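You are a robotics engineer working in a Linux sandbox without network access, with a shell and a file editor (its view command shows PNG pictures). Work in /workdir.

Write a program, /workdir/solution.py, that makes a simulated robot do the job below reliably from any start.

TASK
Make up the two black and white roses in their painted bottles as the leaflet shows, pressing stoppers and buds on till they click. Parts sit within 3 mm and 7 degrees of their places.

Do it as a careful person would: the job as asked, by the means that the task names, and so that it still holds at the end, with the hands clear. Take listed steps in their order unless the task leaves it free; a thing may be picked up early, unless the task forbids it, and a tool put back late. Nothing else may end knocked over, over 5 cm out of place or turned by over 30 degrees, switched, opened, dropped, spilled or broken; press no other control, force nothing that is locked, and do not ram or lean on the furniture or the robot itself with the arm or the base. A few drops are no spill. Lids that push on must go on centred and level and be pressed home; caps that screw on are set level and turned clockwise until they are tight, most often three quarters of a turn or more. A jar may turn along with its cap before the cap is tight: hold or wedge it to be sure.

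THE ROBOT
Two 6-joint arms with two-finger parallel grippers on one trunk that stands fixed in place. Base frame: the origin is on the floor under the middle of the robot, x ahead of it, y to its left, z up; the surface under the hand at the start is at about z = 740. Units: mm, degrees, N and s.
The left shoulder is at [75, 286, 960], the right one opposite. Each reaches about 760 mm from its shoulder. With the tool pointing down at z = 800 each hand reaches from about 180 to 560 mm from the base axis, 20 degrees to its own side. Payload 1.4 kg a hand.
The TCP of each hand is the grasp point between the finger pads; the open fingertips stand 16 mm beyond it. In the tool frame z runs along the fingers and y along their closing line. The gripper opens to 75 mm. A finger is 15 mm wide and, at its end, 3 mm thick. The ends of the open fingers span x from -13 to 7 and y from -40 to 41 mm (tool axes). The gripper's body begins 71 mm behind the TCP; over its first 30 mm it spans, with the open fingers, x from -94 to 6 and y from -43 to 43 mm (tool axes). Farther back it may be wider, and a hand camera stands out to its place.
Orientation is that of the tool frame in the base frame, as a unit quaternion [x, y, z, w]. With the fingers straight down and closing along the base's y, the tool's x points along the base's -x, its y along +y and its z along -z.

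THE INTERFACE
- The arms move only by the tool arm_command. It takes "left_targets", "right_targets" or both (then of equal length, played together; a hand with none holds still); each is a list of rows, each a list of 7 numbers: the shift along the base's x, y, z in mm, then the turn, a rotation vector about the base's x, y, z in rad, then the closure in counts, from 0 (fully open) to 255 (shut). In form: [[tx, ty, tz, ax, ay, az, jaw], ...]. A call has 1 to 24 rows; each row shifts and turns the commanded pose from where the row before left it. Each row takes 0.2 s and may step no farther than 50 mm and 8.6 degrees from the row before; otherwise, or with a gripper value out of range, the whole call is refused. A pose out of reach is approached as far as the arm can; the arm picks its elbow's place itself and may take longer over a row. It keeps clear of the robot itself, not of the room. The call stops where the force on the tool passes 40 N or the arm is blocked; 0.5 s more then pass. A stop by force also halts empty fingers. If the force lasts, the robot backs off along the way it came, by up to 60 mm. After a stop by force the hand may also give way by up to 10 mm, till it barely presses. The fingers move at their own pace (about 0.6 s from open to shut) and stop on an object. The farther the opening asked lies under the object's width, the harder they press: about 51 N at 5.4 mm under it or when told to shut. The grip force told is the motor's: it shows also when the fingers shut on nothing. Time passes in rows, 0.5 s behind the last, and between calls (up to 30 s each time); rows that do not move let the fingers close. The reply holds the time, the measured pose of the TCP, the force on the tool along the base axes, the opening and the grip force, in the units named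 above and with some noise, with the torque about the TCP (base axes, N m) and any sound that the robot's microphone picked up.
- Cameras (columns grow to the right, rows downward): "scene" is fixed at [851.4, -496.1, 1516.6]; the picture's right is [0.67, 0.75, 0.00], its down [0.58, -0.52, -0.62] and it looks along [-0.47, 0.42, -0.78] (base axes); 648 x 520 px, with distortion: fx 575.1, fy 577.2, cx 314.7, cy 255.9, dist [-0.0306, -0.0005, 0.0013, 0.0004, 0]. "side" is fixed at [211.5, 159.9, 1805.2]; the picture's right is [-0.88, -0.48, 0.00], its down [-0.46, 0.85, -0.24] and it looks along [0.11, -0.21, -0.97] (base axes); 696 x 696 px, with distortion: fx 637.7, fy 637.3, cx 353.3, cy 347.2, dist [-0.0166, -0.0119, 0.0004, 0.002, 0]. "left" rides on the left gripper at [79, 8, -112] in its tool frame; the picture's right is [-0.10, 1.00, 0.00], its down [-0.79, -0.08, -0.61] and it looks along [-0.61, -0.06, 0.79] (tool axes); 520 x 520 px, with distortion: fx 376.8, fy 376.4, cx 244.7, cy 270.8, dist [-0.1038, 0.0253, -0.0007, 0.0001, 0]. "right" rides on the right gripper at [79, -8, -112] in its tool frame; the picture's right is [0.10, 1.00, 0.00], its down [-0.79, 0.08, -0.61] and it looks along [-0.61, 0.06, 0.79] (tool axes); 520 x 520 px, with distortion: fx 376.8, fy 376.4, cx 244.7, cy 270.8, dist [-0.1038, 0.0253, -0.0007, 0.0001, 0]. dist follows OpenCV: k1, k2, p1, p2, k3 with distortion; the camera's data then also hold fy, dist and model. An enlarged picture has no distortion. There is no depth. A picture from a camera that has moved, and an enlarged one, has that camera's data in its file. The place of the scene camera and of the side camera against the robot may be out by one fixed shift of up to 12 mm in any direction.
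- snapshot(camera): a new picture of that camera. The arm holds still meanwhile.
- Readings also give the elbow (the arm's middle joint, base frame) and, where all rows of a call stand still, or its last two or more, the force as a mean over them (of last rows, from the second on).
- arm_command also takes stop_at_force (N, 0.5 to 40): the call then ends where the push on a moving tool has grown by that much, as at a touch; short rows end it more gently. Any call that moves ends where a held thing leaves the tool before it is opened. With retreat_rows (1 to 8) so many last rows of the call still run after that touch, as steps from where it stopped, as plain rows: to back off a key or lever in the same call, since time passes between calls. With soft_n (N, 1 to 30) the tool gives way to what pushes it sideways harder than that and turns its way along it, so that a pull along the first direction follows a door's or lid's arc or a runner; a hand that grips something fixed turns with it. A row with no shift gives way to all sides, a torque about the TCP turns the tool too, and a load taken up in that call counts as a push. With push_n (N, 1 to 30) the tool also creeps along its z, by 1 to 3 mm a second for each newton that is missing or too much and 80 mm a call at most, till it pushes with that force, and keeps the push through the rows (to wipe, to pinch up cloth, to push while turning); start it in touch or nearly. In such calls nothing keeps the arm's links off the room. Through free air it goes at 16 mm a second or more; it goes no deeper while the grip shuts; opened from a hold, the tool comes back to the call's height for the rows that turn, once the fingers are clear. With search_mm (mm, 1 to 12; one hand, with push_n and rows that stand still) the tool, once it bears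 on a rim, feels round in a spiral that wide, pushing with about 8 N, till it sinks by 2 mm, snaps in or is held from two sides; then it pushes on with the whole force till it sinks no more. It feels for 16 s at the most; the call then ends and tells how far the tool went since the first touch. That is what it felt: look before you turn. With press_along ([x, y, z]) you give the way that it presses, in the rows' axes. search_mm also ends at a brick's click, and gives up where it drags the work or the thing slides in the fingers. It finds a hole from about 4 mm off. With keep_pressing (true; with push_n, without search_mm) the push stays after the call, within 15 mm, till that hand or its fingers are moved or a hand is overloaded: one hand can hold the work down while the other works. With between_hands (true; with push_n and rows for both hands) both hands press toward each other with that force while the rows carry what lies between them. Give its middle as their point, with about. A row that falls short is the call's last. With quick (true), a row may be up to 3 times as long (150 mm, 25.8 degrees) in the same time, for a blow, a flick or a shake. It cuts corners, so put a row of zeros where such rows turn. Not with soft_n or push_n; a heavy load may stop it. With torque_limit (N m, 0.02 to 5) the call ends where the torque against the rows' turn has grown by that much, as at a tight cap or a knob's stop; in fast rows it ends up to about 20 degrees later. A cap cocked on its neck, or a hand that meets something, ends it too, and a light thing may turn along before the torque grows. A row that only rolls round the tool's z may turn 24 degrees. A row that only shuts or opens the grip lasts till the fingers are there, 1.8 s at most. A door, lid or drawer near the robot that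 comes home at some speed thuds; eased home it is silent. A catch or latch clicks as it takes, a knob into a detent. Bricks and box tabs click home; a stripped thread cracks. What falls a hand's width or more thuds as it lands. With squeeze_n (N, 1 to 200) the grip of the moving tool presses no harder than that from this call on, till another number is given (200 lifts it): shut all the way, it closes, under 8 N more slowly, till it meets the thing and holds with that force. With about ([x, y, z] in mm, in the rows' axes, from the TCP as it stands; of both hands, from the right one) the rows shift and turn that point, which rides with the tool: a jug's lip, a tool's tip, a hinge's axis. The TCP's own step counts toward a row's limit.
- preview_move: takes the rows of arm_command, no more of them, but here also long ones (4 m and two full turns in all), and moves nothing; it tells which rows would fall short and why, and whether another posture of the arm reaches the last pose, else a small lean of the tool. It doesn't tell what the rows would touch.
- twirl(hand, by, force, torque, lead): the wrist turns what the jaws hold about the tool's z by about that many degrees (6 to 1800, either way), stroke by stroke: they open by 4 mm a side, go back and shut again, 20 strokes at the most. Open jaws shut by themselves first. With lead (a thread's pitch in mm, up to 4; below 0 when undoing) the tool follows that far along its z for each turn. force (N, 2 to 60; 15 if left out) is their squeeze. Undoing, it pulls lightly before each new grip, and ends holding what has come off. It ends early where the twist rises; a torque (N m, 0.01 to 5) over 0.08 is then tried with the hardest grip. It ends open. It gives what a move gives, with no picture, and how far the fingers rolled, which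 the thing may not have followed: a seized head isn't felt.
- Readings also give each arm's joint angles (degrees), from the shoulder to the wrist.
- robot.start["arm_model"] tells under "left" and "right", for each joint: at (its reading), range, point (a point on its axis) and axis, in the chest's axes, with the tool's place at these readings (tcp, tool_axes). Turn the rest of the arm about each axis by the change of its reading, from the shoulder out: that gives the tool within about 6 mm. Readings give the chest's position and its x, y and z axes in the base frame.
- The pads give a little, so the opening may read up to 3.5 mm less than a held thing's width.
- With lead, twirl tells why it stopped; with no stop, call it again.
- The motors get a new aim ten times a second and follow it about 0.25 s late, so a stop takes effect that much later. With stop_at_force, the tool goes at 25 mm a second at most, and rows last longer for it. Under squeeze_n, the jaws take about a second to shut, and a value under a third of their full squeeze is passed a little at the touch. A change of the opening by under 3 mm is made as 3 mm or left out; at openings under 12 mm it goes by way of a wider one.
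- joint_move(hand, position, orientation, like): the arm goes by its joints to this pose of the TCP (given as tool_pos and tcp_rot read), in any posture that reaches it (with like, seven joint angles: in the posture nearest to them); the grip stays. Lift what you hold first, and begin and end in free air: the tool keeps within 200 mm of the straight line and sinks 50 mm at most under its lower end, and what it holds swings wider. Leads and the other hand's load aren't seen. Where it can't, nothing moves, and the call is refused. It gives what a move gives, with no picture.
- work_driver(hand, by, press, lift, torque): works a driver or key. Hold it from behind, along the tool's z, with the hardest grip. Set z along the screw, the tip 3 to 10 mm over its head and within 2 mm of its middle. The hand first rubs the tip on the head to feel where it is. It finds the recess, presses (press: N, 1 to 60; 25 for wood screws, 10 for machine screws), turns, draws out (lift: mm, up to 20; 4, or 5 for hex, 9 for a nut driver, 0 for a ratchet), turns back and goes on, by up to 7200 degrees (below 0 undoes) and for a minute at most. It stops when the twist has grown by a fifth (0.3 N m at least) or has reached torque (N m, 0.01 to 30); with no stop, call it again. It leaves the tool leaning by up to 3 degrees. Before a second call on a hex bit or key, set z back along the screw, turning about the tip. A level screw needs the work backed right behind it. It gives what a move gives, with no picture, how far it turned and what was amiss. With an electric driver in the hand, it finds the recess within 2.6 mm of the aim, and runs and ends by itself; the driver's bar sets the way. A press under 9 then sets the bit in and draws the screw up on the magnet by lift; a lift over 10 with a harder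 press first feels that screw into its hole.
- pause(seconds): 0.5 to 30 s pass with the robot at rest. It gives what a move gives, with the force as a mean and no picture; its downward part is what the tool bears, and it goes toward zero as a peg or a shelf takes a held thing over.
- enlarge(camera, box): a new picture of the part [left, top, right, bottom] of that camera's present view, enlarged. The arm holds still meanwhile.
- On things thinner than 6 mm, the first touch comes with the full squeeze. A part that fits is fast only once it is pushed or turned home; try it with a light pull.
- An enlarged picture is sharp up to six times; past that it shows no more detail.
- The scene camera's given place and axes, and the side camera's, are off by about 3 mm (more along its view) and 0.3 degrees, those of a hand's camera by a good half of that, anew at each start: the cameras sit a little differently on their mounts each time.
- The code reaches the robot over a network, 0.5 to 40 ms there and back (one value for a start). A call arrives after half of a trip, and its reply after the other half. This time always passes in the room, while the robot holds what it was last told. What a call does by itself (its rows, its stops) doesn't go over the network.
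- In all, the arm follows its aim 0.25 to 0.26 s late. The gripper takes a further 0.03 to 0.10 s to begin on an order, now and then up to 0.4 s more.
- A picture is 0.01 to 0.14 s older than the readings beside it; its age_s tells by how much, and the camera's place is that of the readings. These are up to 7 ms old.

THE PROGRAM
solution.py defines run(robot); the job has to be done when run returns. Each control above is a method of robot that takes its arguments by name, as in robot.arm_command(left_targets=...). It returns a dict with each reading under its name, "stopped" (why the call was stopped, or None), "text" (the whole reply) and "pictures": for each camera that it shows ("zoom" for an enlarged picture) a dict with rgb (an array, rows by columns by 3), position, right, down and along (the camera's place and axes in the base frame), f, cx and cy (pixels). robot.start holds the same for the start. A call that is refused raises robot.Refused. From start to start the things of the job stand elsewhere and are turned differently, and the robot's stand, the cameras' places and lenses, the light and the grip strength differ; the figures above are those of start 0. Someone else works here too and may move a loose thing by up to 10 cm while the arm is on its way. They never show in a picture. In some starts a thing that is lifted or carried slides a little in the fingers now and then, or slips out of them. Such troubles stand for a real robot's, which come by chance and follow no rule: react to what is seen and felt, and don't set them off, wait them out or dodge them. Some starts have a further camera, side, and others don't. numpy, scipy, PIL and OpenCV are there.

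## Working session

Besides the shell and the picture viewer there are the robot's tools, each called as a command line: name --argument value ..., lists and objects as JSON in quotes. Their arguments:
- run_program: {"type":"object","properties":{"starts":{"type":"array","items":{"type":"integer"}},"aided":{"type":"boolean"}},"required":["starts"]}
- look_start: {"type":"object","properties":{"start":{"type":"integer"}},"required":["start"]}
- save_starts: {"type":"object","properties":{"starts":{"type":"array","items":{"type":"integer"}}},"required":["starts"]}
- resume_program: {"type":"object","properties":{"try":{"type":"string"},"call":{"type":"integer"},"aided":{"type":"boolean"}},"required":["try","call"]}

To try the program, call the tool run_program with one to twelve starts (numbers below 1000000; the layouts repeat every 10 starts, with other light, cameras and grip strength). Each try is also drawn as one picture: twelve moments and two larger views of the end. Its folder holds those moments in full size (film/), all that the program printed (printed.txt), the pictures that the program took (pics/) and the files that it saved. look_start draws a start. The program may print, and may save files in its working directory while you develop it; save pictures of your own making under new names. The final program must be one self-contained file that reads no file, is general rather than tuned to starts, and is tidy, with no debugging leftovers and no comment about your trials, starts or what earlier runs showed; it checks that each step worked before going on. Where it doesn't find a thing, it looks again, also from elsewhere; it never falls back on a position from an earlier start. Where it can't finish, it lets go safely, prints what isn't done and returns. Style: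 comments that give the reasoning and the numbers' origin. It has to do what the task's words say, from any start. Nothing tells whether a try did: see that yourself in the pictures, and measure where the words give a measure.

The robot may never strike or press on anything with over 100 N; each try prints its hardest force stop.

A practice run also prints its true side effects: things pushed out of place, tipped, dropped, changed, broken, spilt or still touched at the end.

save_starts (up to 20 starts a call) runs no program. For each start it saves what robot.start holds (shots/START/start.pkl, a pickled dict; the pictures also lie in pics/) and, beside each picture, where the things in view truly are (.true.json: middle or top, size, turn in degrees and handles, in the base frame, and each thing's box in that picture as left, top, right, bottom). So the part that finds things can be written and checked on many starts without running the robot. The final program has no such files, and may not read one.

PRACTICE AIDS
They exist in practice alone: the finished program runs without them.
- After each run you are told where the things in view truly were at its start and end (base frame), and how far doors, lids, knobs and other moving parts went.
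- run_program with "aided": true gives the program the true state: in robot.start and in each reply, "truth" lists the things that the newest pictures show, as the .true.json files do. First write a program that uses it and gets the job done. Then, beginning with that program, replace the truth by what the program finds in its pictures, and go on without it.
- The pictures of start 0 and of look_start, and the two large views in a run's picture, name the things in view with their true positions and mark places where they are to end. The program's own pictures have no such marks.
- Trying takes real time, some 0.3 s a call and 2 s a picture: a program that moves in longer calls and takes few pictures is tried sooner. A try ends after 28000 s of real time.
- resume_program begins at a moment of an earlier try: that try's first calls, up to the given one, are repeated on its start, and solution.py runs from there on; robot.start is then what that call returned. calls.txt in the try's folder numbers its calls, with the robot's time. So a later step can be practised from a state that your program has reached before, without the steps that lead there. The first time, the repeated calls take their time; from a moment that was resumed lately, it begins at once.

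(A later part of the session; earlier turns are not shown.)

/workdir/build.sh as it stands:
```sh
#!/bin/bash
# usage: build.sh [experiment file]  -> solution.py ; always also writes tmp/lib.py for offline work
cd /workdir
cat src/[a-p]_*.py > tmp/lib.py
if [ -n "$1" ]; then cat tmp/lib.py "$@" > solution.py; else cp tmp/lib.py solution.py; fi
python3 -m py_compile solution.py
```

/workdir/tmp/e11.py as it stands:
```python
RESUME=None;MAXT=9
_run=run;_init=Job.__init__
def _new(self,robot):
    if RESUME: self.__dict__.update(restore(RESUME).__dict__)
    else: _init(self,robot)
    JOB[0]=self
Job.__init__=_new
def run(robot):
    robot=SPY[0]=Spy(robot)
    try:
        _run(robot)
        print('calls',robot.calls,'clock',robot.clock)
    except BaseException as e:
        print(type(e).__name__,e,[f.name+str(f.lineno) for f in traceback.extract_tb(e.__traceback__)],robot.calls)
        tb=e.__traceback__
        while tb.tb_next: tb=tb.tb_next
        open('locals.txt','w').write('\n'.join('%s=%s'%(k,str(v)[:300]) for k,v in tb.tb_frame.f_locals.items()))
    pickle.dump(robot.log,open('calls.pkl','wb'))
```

```bash
cd /workdir; ./build.sh tmp/spy.py tmp/e11.py; cat tmp/tr.py; diff tmp/src_026/l_grip.py src/l_grip.py
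```

```text
from tp import *
# random rest poses of dropped parts
def rests(kind):
    wrap=ConvexHull(kind.shape.vertices);c=np.average(kind.shape.triangles.mean(1),0,kind.shape.areas)
    d,o=wrap.equations[:,:3],wrap.equations[:,3];feet=c-(d@c+o)[:,None]*d
    d=d[(feet@d.T+o).max(1)<.02];t=angle(d,-Z);return [d[np.abs(t-u)<8] for u in sorted({int(round(x/15)*15) for x in t})]
def drop(job,p,down,rng):
    b=job.bench;S=[s for s in b.solids([p]) if s.high[2]>BOARD_TOP+3]
    while 1:
        R=about(Z,rng.uniform(0,360))@swing(down,-Z);spot=carry(b.board,rng.uniform([-120,-330,0],[130,330,0]))
        T=pose(R,spot-R@p.shape.middle*[1,1,0]-(R[2]@p.kind.rim.T).min()*Z)
        if clearance(S,carry(T,p.kind.skin)[None],0.)[0]>3: return T
if __name__=='__main__':
  kinds=sys.argv[1].split(',')
  for n in sys.argv[2:]:
    job=mkjob(n);b=job.bench;rng=np.random.default_rng(int(n))
    for i,p in enumerate(b.parts):
        if any(k in p.kind.name for k in kinds) and (i+int(n))%2==0 or (i==0 and 'plate' in kinds):
            out=[];t=time.time()
            for ds in ([X[None],X[None],-X[None],Z[None]] if p.kind is PLATE else rests(p.kind)):
                if not len(ds) or ds[0][2]<(-.5 if p.kind in(STEM,PLATE) else .9) or (p.kind is STEM and ds[0][2]>.9): continue
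                p.T=drop(job,p,ds[rng.integers(len(ds))],rng);out.append('t%d@%s: '%(angle(p.T[:3,2],Z),(p.middle-b.base.middle)[:2].round().astype(int).tolist())+chain(job,p))
            print(n,p,'%.0fs'%(time.time()-t),' | '.join(out),flush=True)
        p.T=b.place_of(p);p.done=True
58a59,60
>         if self.kind is PLATE:      # lying flat it is so thin that the fingertips have to touch the board
>             height = np.where(height > -2, 12, 0)
109a112,121
>     def ways_down(self):
>         """The directions in the part that may point down when it is let go. No hand can turn it right
>         over in one go, so one that lies wrong side up is let go aslant, to topple the right way."""
>         up = self.part.T[2, :3]
>         if self.kind is PLATE and max(up[0], -up[2]) > 0.7:
>             return unit([[x, 0, z] for x in (0.3, 0.6, 1) for z in (1, -1)])
>         if 0 < self.kind.period < 180 and up[2] < -0.8:
>             return unit(np.vstack([ring(1, z, 36) for z in (-0.5, -0.2, 0.1)]))
>         return np.vstack([-Z, self.kind.rests])
> 
113c125
<         rests = np.vstack([-Z, self.kind.rests])
---
>         rests = self.ways_down()
```

```bash
cd /workdir; cat src/k_find.py
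```

```text
# --------------------------------------------------------------------------------------
# Finding things. Every view votes with its colours on what fills each small cell of space;
# the outlines of a blob of cells tell which part it may be and how it lies; edges decide.
# --------------------------------------------------------------------------------------

CELL = 4.0
COLOURS = ("black", "white", "green", "pink", "blue", "yellow")
FOUND = 0.33        # the support that tells a part from chance edges, which reach about 0.2
LEAFLET_SLOPE, LEAFLET_WIDTH, LEAFLET_TOP = 60, 420, 1010


def views_of(views, point, radius, count):
    """The nearest views that have a ball round the point free of the robot, from differing sides."""
    ball = point + radius * np.vstack([np.eye(3), -np.eye(3)])
    shown = {}
    for view in views:
        pixels, depth = view.project(ball)
        shown[view] = (view.inside(pixels) & (depth > 50) & (sample(view.clear, pixels) > 0)).mean()
    costs = {view: norm(view.eye - point) / share ** 2 for view, share in shown.items() if share > 0.6}
    chosen = []
    while costs and len(chosen) < count:
        chosen.append(min(costs, key=costs.get))
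        costs = {view: cost * (1 + np.exp(-angle(view.eye - point, chosen[-1].eye - point) / 15))
                 for view, cost in costs.items() if view is not chosen[-1]}
    return chosen


def find_base(base, views):
    """Lay its outline over what looks white at the height of its top, then fit it either way round."""
    points = np.stack(grid(np.arange(230, 640, 12), np.arange(-300, 300, 12), [BASE_TOP]), 1)
    white = seen = 0
    for view in views:
        pixels, depth = view.project(points)
        shown = view.inside(pixels) & (depth > 50) & (sample(view.clear, pixels) > 0)
        white, seen = white + shown * sample(view.mask("white").astype(np.uint8), pixels).astype(int), seen + shown
    points = points[white > 0.55 * seen + 1]
    x, y, yaw = grid(np.arange(280, 590, 6), np.arange(-200, 200, 6), np.arange(-40, 41, 8))
    poses = pose(about(Z, yaw), np.c_[x, y, np.full(len(x), BOARD_TOP)])
    counts = (np.abs(carry(inv(poses), points)[..., :2]) < [45, 95]).all(2).sum(1)
    best = counts >= counts.max() - 1
    middle = np.array([x[best].mean(), y[best].mean(), BOARD_TOP])
    tries = [Body(BASE.shape, pose(about(Z, yaw[best].mean() + half), middle)) for half in (0, 180)]
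    for body in tries:
        fit([body], views_of(views, body.middle, 45, 7), [loose([10, 10, 1], 0.2, 4)], reach=14, starts=60, rounds=5)
    body = max(tries, key=lambda body: body.support)
    note("base", at=body.T[:3, 3], support=[body.support for body in tries])
    if body.support < FOUND:
        raise Trouble("the marble base is not in sight")
    base.T = body.T


def find_leaflet(points):
    """A wedge that holds the leaflet's stand, from the features printed on it."""
    points = points[(points[:, 0] > 560) & (np.abs(points[:, 1]) < 450) & (points[:, 2] > TABLE_TOP + 3)]
    on, normal = flat_patch(points, LEAFLET_SLOPE, 1.5, 8) if len(points) > 12 else (None, None)
    if normal is None:
        return UNSEEN[1]
    middle, along = points[on].mean(0), unit(np.cross(Z, normal))
    up = np.cross(normal, along)
    low, high = np.sort((points[on] - middle) @ along)[[0, -1]]
    ends = min(low - 8, high + 8 - LEAFLET_WIDTH), max(high + 8, low - 8 + LEAFLET_WIDTH)
    foot, top = ((z - middle[2]) / up[2] * up for z in (TABLE_TOP, LEAFLET_TOP))
    note("leaflet", n=on.sum(), foot=middle + foot, span=[low, high], normal=normal * 100)
    return Solid([middle + end * along + corner for end in ends for corner in (foot, top, top - (top - foot)[2] * Z)])


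def blobs(views, known):
    """The colour and the cells of each lump on the bench. known: colours and solids of things
    that are accounted for; where a view shows their colour in their place, it casts no vote."""
    axes = [np.arange(*ends, CELL) for ends in (*REGION.T, (TABLE_TOP + 4, TABLE_TOP + 54))]
    cells = np.stack(grid(*axes), 1).astype(np.float32)
    kinds = len(COLOURS)
    votes = np.zeros((len(cells), 2 * kinds + 2), np.uint8)      # for each colour, void for each, other, unseen
    for view in views:
        code = np.full(view.clear.shape, 2 * kinds, np.uint8)
        for n, colour in enumerate(COLOURS):
            explained = view.cover([solid for own, solid in known if own == colour])
            code[view.mask(colour)] = n + kinds * cv2.dilate(explained, np.ones((5, 5), np.uint8))[view.mask(colour)]
        code[view.clear == 0] = 2 * kinds + 1
        pixels, depth = view.project(cells)
        shown = np.flatnonzero(view.inside(pixels) & (depth > 50) & (depth < 750))
        column, row = pixels[shown].round().astype(int).T
        votes[shown, code[row, column]] += 1
    total, out = votes[:, :-1].sum(1), []
    for n, colour in enumerate(COLOURS):
        filled = np.flatnonzero((votes[:, n] >= 3) & (votes[:, n] > 0.62 * (total - votes[:, n + kinds])))
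        filled = filled[clearance([solid for _, solid in known], cells[filled, None], 0.0, 5.0) > 2]
        block = np.zeros([len(axis) for axis in axes], bool)
        block.flat[filled] = True
        labels = ndimage.label(block, np.ones((3, 3, 3)))[0].ravel()[filled]
        out += [(colour, cells[filled[labels == k]].astype(float)) for k in np.flatnonzero(np.bincount(labels) >= 6)]
    return out


def touching_planes(views, colour, cells, reach):
    """Planes through the cameras that touch the blob's outline in their pictures, as outward
    normals and offsets from the origin."""
    middle, planes = cells.mean(0), []
    ways = ring(1, 0, 12)[:, :2]
    for view in views_of(views, middle, 12, 8):
        pixels, depth = view.project(cells)
        core = np.zeros(view.clear.shape, np.uint8)
        cv2.fillConvexPoly(core, cv2.convexHull(pixels.round().astype(np.int32)), 1)
        near = cv2.distanceTransform(1 - core, cv2.DIST_L2, 3) < reach * view.f / depth.mean()
        mask = (view.mask(colour, reach > 20) & near).astype(np.uint8) * view.clear
        mask = cv2.morphologyEx(mask, cv2.MORPH_OPEN, np.ones((3, 3)))
        labels = cv2.connectedComponents(mask)[1]
        shown = np.argwhere(np.isin(labels, labels[(core & mask) > 0]))[:, ::-1]
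        if len(shown) < 12:
            continue
        tips = shown[(shown @ ways.T).argmax(0)]
        normals = unit(np.cross(view.rays(tips + ways @ [[0, 1], [-1, 0]] + 0.5 * ways), view.rays(tips + 0.5 * ways)))
        # Where the robot or the picture's border cuts the outline off, it is not the thing's own.
        whole = view.inside(tips + 2 * ways) & (sample(view.clear, tips + 2 * ways) > 0)
        planes.append(np.c_[normals, normals @ view.eye][whole])
    return np.vstack(planes + [np.zeros((0, 4))])


def poses_between(kind, planes, middle, rng, count=4):
    """A few differing poses in which a part touches the planes best, each with its misfit.
    Poses in which it can rest are favoured, and the first is always upright."""
    normals, offsets = planes[:, :3], planes[:, 3] - planes[:, :3] @ middle
    rim = kind.rim - kind.shape.middle

    def misfits(R):
        gaps = offsets - ((normals @ R).astype(np.float32) @ rim.T.astype(np.float32)).max(2)
        shift = np.zeros((len(R), 3))
        for width in (20, 5, 2.5, 1.5):
            weight = 1 / (1 + ((gaps - shift @ normals.T) / width) ** 2)
            H = (weight @ (normals[:, :, None] * normals[:, None]).reshape(-1, 9)).reshape(-1, 3, 3) + 1e-3 * np.eye(3)
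            shift = np.linalg.solve(H, ((weight * gaps) @ normals)[..., None])[..., 0]
        favour = 0.25 * (R[:, 2, 2] > 0.98) + 0.12 * ((R[:, 2] @ kind.rests.T).min(1) < -0.98)
        return np.log1p(((gaps - shift @ normals.T) / 1.5) ** 2).mean(1) - favour, shift

    upright = about(Z, np.arange(0, 360, 6))
    R = np.concatenate([upright, Rotation.random(700, random_state=0).as_matrix()])
    costs, out = misfits(R)[0], []
    for _ in range(count):
        best = R[costs[:None if out else len(upright)].argmin()]
        costs[kind.apart(R, best) < 35] = np.inf
        for width in (10, 4):
            tries = turn(rng.normal(size=(60, 3)) * width * (np.arange(60) > 0)[:, None]) @ best
            cost, shift = misfits(tries)
            best = tries[cost.argmin()]
        out.append((cost.min(), pose(best, middle + shift[cost.argmin()] - best @ kind.shape.middle)))
    return out


def stem_poses(bench, views, planes, middle, rng):
    """Only a stem's cap has a colour. So it is tried standing there, and lying with the rod pointing every way."""
    cost, cap = min(poses_between(CAP, planes, middle, rng), key=lambda option: option[0])
    if cost > 1.5:
        return []
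    middle, (yaw, tilt) = carry(cap, CAP.shape.middle), grid(np.arange(0, 360, 7.5), (81, 95, 109))
    R = np.concatenate([[np.eye(3)], about(Z, yaw) @ about(Y, tilt)])
    bodies = [Body(STEM.shape, T) for T in pose(R, middle - R @ CAP.shape.middle)]
    views = views_of(views, middle, 45, 4)
    for body in bodies:
        fit([body], views, [loose(3, 4)], bench.screens(), reach=7, starts=5, rounds=1)
    return [(cost, body.T) for body in sorted(bodies, key=lambda body: -body.support)[:2]]


def lettering(T, views):
    """How much the brightness varies along the line where a plate in that pose has its name: some 25
    over gold letters and 3 over plain black. If that face is not in view, a value between the two."""
    y, z = grid(np.arange(-19, 20, 0.5), (26, 28, 30))
    points = carry(T, np.c_[np.full(len(y), -1.9), y, z])
    return max((sample(view.shades[1], view.project(points)[0]).reshape(-1, 3).std(0).mean()
                for view in views if angle(view.eye - T[:3, 3], -T[:3, 0]) < 62), default=10)


def fit_part(part, views, others, shift=2.0, tilt=6.0):
    """Fit one part from about its pose. Petals and facets are tried at several turns."""
    period = part.kind.period if part.kind.period < 180 else 0
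    tries = [Body(part.shape, part.T @ pose(about(Z, spin)), part.tint) for spin in np.arange(0, period or 1, 20)]
    for body in tries:
        fit([body], views, [loose(shift, tilt, 10, body.T)], others, reach=2 * shift + 1, starts=12)
    best = max(tries, key=lambda body: body.support)
    part.T, part.support, part.supports, part.seen = best.T, best.support, best.supports, best.seen


def explain(bench, views, colour, cells, kinds, reach, rng):
    """Parts of the given kinds that the blob might be, each fitted to the edges."""
    if not kinds or np.ptp(cells, axis=0).max() > 170:
        return []
    # The cells end below a bottle's neck.
    planes = touching_planes(views, colour, cells, 85 if colour in ("pink", "blue") else reach)
    if len(planes) < 18:
        return []
    options = [(cost, kind, T) for kind in kinds - {STEM} for cost, T in poses_between(kind, planes, cells.mean(0), rng)]
    if STEM in kinds:
        options += [(cost, STEM, T) for cost, T in stem_poses(bench, views, planes, cells.mean(0), rng)]
    options.sort(key=lambda option: option[0])
    guesses = [Part(kind, colour, T) for cost, kind, T in options[:5] if cost < min(options[0][0] + 0.35, 1.5 + reach / 35)]
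    for guess in guesses:
        fit_part(guess, views_of(views, guess.middle, 0.7 * guess.shape.radius, 6), bench.screens())
    note("lump", colour=colour, at=cells.mean(0), cells=len(cells), best=str([(o[1].name, round(float(o[0]), 2)) for o in options[:2]]), fits=str([(g.kind.name, round(float(g.support), 2)) for g in guesses]))
    return guesses


def find_parts(bench, views, wanted):
    """Look for the wanted parts in the views; those not found are left without a pose."""
    rng = np.random.default_rng(0)
    for part in wanted:
        # Most are where they were last seen, or in their holders.
        holder = HOLDERS.get((part.kind, part.colour))
        if part.T is None and holder:
            part.T = bench.board @ pose(p=holder)
        if part.T is not None:
            fit_part(part, views_of(views, part.middle, min(20, 0.7 * part.shape.radius), 6), bench.screens([part]), 1.5, 1.5)
            note("as before", part, support=part.support)
            part.T = part.T if part.support > FOUND * (1 if holder else 1.2) else None
    known = [("white", bench.leaflet)] + [(part.colour, solid) for part in bench.standing() for solid in part.solids()]
    lumps = blobs(views, known)
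    # Thin leaves fill no cells, so for what is still missing the outline is followed farther out.
    for reach in (14, 40):
        guesses = []
        for lump in lumps:
            kinds = {part.kind for part in wanted if part.T is None and part.colour == lump[0]}
            guesses += [(guess, lump) for guess in explain(bench, views, *lump, kinds, reach, rng)]
        for guess, lump in sorted(guesses, key=lambda entry: -entry[0].support):
            free = [part for part in wanted if part.T is None and (part.kind, part.colour) == (guess.kind, guess.colour)]
            if free and guess.support > FOUND and any(lump is other for other in lumps):
                free[0].T, free[0].support = guess.T, guess.support
                lumps = [other for other in lumps if other is not lump and norm(other[1].mean(0) - guess.middle) > 0.7 * guess.shape.radius]
    # Of two like parts, the one that lies farther left goes on the left rose.
    for one, two in itertools.combinations([part for part in wanted if part.T is not None], 2):
        if str(one) == str(two) and one.middle[1] < two.middle[1]:
            one.T, two.T = two.T, one.T
    # Whatever else is big enough to be real is kept clear of. Blobs come out too large and too
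    # tall, and those along the near border are the floor beyond the table's edge.
    boxes = [box(*np.percentile(cells, [3, 97], 0).T.clip(None, 780) + [0, 0.1]) for _, cells in lumps if len(cells) > 400]
    middles = np.array([part.middle for part in bench.standing()])
    bench.clutter = [solid for solid in boxes if solid.distance(middles).min() > 25 and solid.low[0] > REGION[0, 0]]
```

```bash
cd /workdir/tmp; export OPENBLAS_NUM_THREADS=1; cat tp.py; (timeout 500 python3 tr.py plate,large,calyx 30 32 > o1.txt 2>&1 &); timeout 500 python3 tr.py plate,medium,small 31 33 > o2.txt 2>&1; sleep 5; cut -c1-700 o1.txt o2.txt
```

```text
from dev import *
import dev; dev.note=lambda *a,**k:None
def mkjob(n):
    d,V,P,T=load(n);job=Job(Fake(d['start']))
    for a,e in zip(job.arms,d['errs']): a.errors=Errors(a.side,a.given_mount,e[:33]);a.q=PARKED.copy()
    b=job.bench;Ts=pickle.load(open(f'found{n}.pkl','rb'))
    for p,t in zip([b.base]+b.parts,Ts): p.T=t
    b.leaflet=find_leaflet(P);b.board=b.base.T;b.clutter=[Solid(c.clip(None,780)) for c in Ts[-1] if c[:,0].min()>235]
    return job
def pitch(pl): return np.degrees(np.arctan2(pl.grasp[2,0],-pl.grasp[2,2]))
def chain(job,p):
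    s=[];T0=p.T
    for k in range(5):
        try: pl=job.planner(p).plan()
        except Trouble: return '[NONE %s %s]'%(p,'>'.join(s))
        if pl.drop is None: s.append('%s%d(t%d)'%(pl.arm.name[0],pitch(pl),angle(pl.goal[:3,2],Z)));p.T=pl.goal
        else: return '>'.join(s+['%s%d$%d'%(pl.arm.name[0],pitch(pl),pl.cost)])
    return '[LOOP %s %s]'%(p,'>'.join(s))
if __name__=='__main__':
  for n in sys.argv[1:]:
    job=mkjob(n);b=job.bench;out=[];t=time.time()
    for p in b.parts:
        T0=p.T
        for flip in ((0,1) if p.kind is BUD else (0,)):
            if flip: p.T=T0@BUD.end_over_end
            out.append(chain(job,p))
        p.T=b.place_of(p);p.done=True
    print(n,'%.0fs'%(time.time()-t),' '.join(out),flush=True)
30 black name plate 131s t89@[-9, -269]: [LOOP black name plate r86(t89)>r-95(t89)>r87(t89)>r91(t89)>l48(t0)] | t89@[98, -113]: r92(t89)>r89(t89)>l47(t0)>l-25$7 | t89@[33, -267]: [NONE black name plate ] | t180@[-37, -210]: [LOOP black name plate l137(t135)>l139(t163)>l162(t163)>l134(t135)>l108(t135)]
30 green calyx 1s t180@[37, 117]: [NONE green calyx ]
30 black large cup 2s t180@[121, -156]: [NONE black large cup ]
32 black name plate 68s t89@[121, 309]: [NONE black name plate ] | t89@[116, -105]: [NONE black name plate ] | t89@[-112, -221]: [NONE black name plate ] | t180@[-8, 136]: [LOOP black name plate l150(t149)>l148(t149)>l151(t163)>l150(t163)>l157(t163)]
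32 green calyx 2s t180@[-108, -182]: [NONE green calyx ]
32 black large cup 3s t180@[-103, -102]: [NONE black large cup ]
31 black name plate 86s t89@[-111, -296]: [NONE black name plate ] | t89@[-45, -317]: r-77(t89)>l41(t0)>l-24$7 | t89@[-110, -34]: [NONE black name plate ] | t180@[-98, 311]: [LOOP black name plate l-171(t163)>l-159(t163)>l-158(t163)>l-162(t163)>l-161(t163)]
31 black medium cup 2s t180@[37, 240]: [NONE black medium cup ]
31 white small cup 2s t180@[50, -121]: [NONE white small cup ]
33 black name plate 164s t89@[-38, -319]: [LOOP black name plate r-108(t89)>r-111(t89)>r-109(t89)>r-112(t89)>r-114(t89)] | t89@[-115, 19]: [LOOP black name plate l-88(t89)>l-88(t89)>l-91(t89)>l-94(t89)>r44(t0)] | t89@[-99, 292]: [NONE black name plate ] | t180@[-21, -191]: [LOOP black name plate r176(t163)>r161(t163)>r-178(t149)>r-171(t149)>r-168(t149)]
33 black medium cup 1s t180@[71, 9]: [NONE black medium cup ]
33 white small cup 2s t180@[49, 137]: [NONE white small cup ]
```

```bash
cd /workdir; cp tmp/src_026/l_grip.py src/l_grip.py; cat src/e_plan.py src/i_survey.py; cat tmp/lg.sh; cat tmp/dev.py
```

```text
# --------------------------------------------------------------------------------------
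# Free space and paths.
# --------------------------------------------------------------------------------------

class Space:
    """What one arm, with a given opening and load, has to keep clear of."""

    SPARE = 3.0         # degrees kept from the joints' ends: a command runs ahead of its joint

    def __init__(self, arm, solids, other=None, gap=None, load=None, others_way=()):
        self.arm, self.solids = arm, TRUNK + list(solids)
        self.hand = hand_spheres(max(arm.gap, OPEN * (1 - arm.jaw / 255)) if gap is None else gap, arm.side)
        if load is not None:
            self.hand = np.vstack([self.hand, np.c_[load, np.full(len(load), 1.0)]])
        self.other = None
        if other is not None:
            postures = np.array([other.q, *others_way])
            centres, sizes = Space(other, []).spheres(postures)
            self.other = centres.reshape(-1, 3), np.tile(sizes, len(postures))

    def spheres(self, q):
        errors = self.arm.errors
        true = q + errors.bend(q)
        links, radii = link_spheres(errors.chain, true)
        hand = carry(errors.chain.forward(true), self.hand[:, :3])
        return np.concatenate([hand, links], -2), np.r_[self.hand[:, 3], radii]

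    def within_limits(self, q):
        low, high = self.arm.limits.T
        with np.errstate(invalid="ignore"):
            # With the elbow nearly straight, small moves of the tool need big ones of the joints.
            return ((q > low + self.SPARE) & (q < high - self.SPARE)).all(-1) & (q[..., 2] > 40)

    def gaps(self, q, far=30.0):
        """The clearance in each of the postures q (n x 6); -99 where the joints cannot go."""
        out = np.full(len(q), -99.0)
        valid = np.flatnonzero(self.within_limits(q))
        for rows in np.array_split(valid, len(valid) // 400 + 1) if len(valid) else []:
            points, radii = self.spheres(q[rows])
            out[rows] = clearance(self.solids, points, radii, far)
            if self.other is not None:
                out[rows] = np.minimum(out[rows], self.gaps_to_other(points, radii))
        return out

    def gaps_to_other(self, points, radii):
        # The controller demands some 30 mm more between the arms than these spheres need, so every
        # third of the small ones will do.
        centres, sizes = self.other
        own, others = ((r > 13) | (np.arange(len(r)) % 3 == 0) for r in (radii, sizes))
        others &= ((centres > points.min((0, 1)) - 150) & (centres < points.max((0, 1)) + 150)).all(1)
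        points, radii, centres, sizes = points[:, own], radii[own], centres[others], sizes[others]
        square = (points ** 2).sum(-1)[..., None] + (centres ** 2).sum(-1) - 2 * points @ centres.T
        return (np.sqrt(np.maximum(square, 0)) - sizes - radii[:, None]).min((1, 2), initial=np.inf) - 30

    def line(self, a, b):
        """Postures from a to b, so close together that no point of the hand moves over some 10 mm."""
        sweep = np.abs(b - a) @ [8, 8, 7, 4, 3, 2]
        return np.linspace(a, b, int(sweep / 14) + 2)

    def path(self, goal, rng, margin=14.0):
        """Waypoints to the goal: a straight line of the joints if that is free, else two random trees."""
        start = self.arm.q
        low, high = self.arm.limits.T
        start = np.clip(start, low + self.SPARE + 0.1, high - self.SPARE - 0.1)
        start[2] = max(start[2], 40.1)
        ends = np.array([start, goal])
        end_gaps = self.gaps(ends)

        def free_part(a, b):
            """The free postures from a toward b. Near its ends a path may be as tight as they are."""
            line = self.line(a, b)
            away = np.abs(line[:, None] - ends) @ [8, 8, 7, 4, 3, 2]
            need = np.minimum(margin, (end_gaps - 0.5 + 0.1 * away).min(1))
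            blocked = np.flatnonzero(self.gaps(line, margin + 1) < need)
            return (line, True) if not len(blocked) else (line[:blocked[0]], False)

        if end_gaps[1] < -50:
            raise Trouble("the %s arm cannot reach that far" % self.arm.name)
        if free_part(start, goal)[1]:
            return [goal]
        trees = [[[start]], [[goal]]]
        for count in range(900):
            own, far = trees[count % 2], trees[1 - count % 2]
            aim = start + (goal - start) * rng.uniform() + rng.normal([0, -10, -8, 5, 0, 0], [18, 15, 18, 20, 20, 25])
            branch = min(own, key=lambda b: norm(b[-1] - aim))
            if count % 6 > 3:
                # Out of a narrow place the tool gets best by a straight shift, mostly upward.
                branch = own[rng.integers(len(own))]
                aim = self.arm.errors.joints(shifted(self.arm.errors.tool(branch[-1]), rng.normal([0, 0, 45], 40)))
                if np.isnan(aim).any():
                    continue
            line, _ = free_part(branch[-1], aim)
            if len(line) < 5:
                continue
            own.append(branch + [line[-3]])
            match = min(far, key=lambda b: norm(b[-1] - own[-1][-1]))
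            if free_part(own[-1][-1], match[-1])[1]:
                way = own[-1] + match[::-1]
                way = way[::-1] if count % 2 else way
                short = [0]
                while short[-1] < len(way) - 1:
                    i = short[-1]
                    short.append(next(j for j in range(len(way) - 1, i, -1) if j == i + 1 or free_part(way[i], way[j])[1]))
                return [way[i] for i in short[1:]]
        raise Trouble("no free path for the %s arm" % self.arm.name)



# --------------------------------------------------------------------------------------
# The survey: pictures of the whole bench from both hands, for calibrating and for finding.
# --------------------------------------------------------------------------------------

REGION = np.array([[235, -480], [770, 480]])        # where things of the job can lie
# Till it has been looked at, the bench counts as solid up to the top of the tallest part, and
# the leaflet as standing at its nearest.
UNSEEN = [box((200, 1200), (-900, 900), (0, 875)),
          Solid([(x, y, z) for x, z in ((620, 740), (770, 1010), (1100, 1010), (1100, 740)) for y in (-350, 350)])]


def survey_postures(arm, space, count, focus, rng):
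    """Postures that between them show all of the arm's half of the bench from several sides,
    and the surroundings of the focus best."""
    targets = rng.uniform([280, -40, 760], [700, 420, 760], (12000, 3)) * [1, arm.side, 1]
    q, cameras = arm.vantages(targets, (240, 380), rng)
    keep = np.flatnonzero(cameras[:, 2, 3] > 960)
    keep = keep[space.gaps(q[keep]) > 20]
    q, cameras = q[keep], cameras[keep]
    x, y = grid(np.arange(*REGION[:, 0], 40), np.arange(-60, REGION[1, 1], 40))
    cells = np.c_[x, y * arm.side, np.full(len(x), 760)]
    seen = carry(inv(cameras), cells)
    across, down = np.moveaxis(seen[..., :2] / np.maximum(seen[..., 2:], 1), -1, 0)
    clear = (down > -0.66) & (np.abs(across) < 0.6) & ((down < -0.12) | (np.abs(across) < 0.22) & (down < 0.3))
    sights = unit(cameras[:, None, :3, 3] - cells)
    worth = clear * (sights[..., 2] > 0.5) * np.minimum(330 / norm(seen), 1) ** 2
    worth *= np.where(norm((cells - focus)[:, :2]) < 110, 3, 1)
    chosen, novelty = [], np.ones(len(q))
    for _ in range(count):
        best = np.argmax(worth.sum(1) * novelty)
        chosen.append(q[best])
        worth *= np.where(clear[best], 0.7 * np.minimum(0.2 + angle(sights, sights[best]) / 40, 1), 1)
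        novelty = np.minimum(novelty, norm(q - q[best]) / 70)
    tour = [arm.q]
    while chosen:
        tour.append(chosen.pop(int(np.abs(np.array(chosen) - tour[-1]).max(1).argmin())))
    return tour[1:]


def survey(arms, solids, count, focus, rng):
    views = []
    for arm, other in (arms, arms[::-1]):
        other.go(Space(other, solids, arm).path(PARKED, rng), 0)
        space = Space(arm, solids, other)
        for q in survey_postures(arm, space, count, focus, rng):
            arm.go(space.path(q, rng))
            views.append(arm.look())
    return views
#!/bin/bash
# lg.sh start from to : log lines by call number, shortened
d=$(ls -d /workdir/runs/*_start$1 | tail -1)
awk -v a=$2 -v b=$3 '$1>=a && $1<=b' $d/log.txt | grep -v -E "${4:- push }" | sed -E 's/^ *([0-9]+) +[0-9.]+ /\1 /; s/-0\.0([],])/0\1/g; s/\.0([], ])/\1/g; s/([[,=-])0\./\1./g; s/(black|white|green|pink|blue) //; s/support=/S/; s/seen=/V/; s/  / /g' | cut -c1-${5:-230}
import os,sys,glob;os.environ['OPENBLAS_NUM_THREADS']='1'
exec(compile(open('/workdir/solution.py').read(),'/workdir/solution.py','exec'))
np.set_printoptions(precision=2,suppress=True,linewidth=200)
def last(s='*',n=0): return sorted(glob.glob(f'/workdir/runs/*_start{s}'))[-1-n]
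class Fake:
    def __init__(s,start): s.start=start
class FA:
    def __init__(s,name): s.name=name;s.q=s.slack=None;s.balance=np.ones(3)
    def solids(s): return []
def mkview(d,arms):
    v=View(dict(rgb=d['rgb'],f=d['K'][0,0],fy=d['K'][1,1],cx=d['K'][0,2],cy=d['K'][1,2]),d['T'],arms[d['arm']])
    v.q=d['q'];v.screens=[Solid(c) for c in d['screens']]
    return v
def sheet(ims,fn='a.png',cols=3):
    ims=list(ims)
    while len(ims)%cols: ims.append(ims[0]*0)
    cv2.imwrite('/workdir/tmp/'+fn,np.vstack([np.hstack(ims[i:i+cols]) for i in range(0,len(ims),cols)])[...,::-1])
def load(n,run='021'):
    d=pickle.load(open(glob.glob(f'/workdir/runs/{run}_start{n}/survey.pkl')[0],'rb'))
    arms={n:FA(n) for n in('left','right')};views=[mkview(v,arms) for v in d['views']];T=[];balance_colours(arms.values(),views)
    for t in d.get('truth',[]):
        if not any(u['name']==t['name'] and norm(np.array(u['centre'])-t['centre'])<8 for u in T): T.append(t)
    return d,views,d['P'],T
def cks(s,run='*'): return sorted(glob.glob(sorted(glob.glob(f'/workdir/runs/{run}_start{s}'))[-1]+'/ck/*.pkl'),key=lambda f:int(f.split('/')[-1][:-4]))
```

```bash
cd /workdir; ./build.sh tmp/spy.py tmp/e11.py; rm -rf tmp/src_027; cp -r src tmp/src_027; cp solution.py tmp/solution_027.py; df -h /workdir | tail -1
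```

```text
/dev/vda        252G   14G   68G  17% /
```

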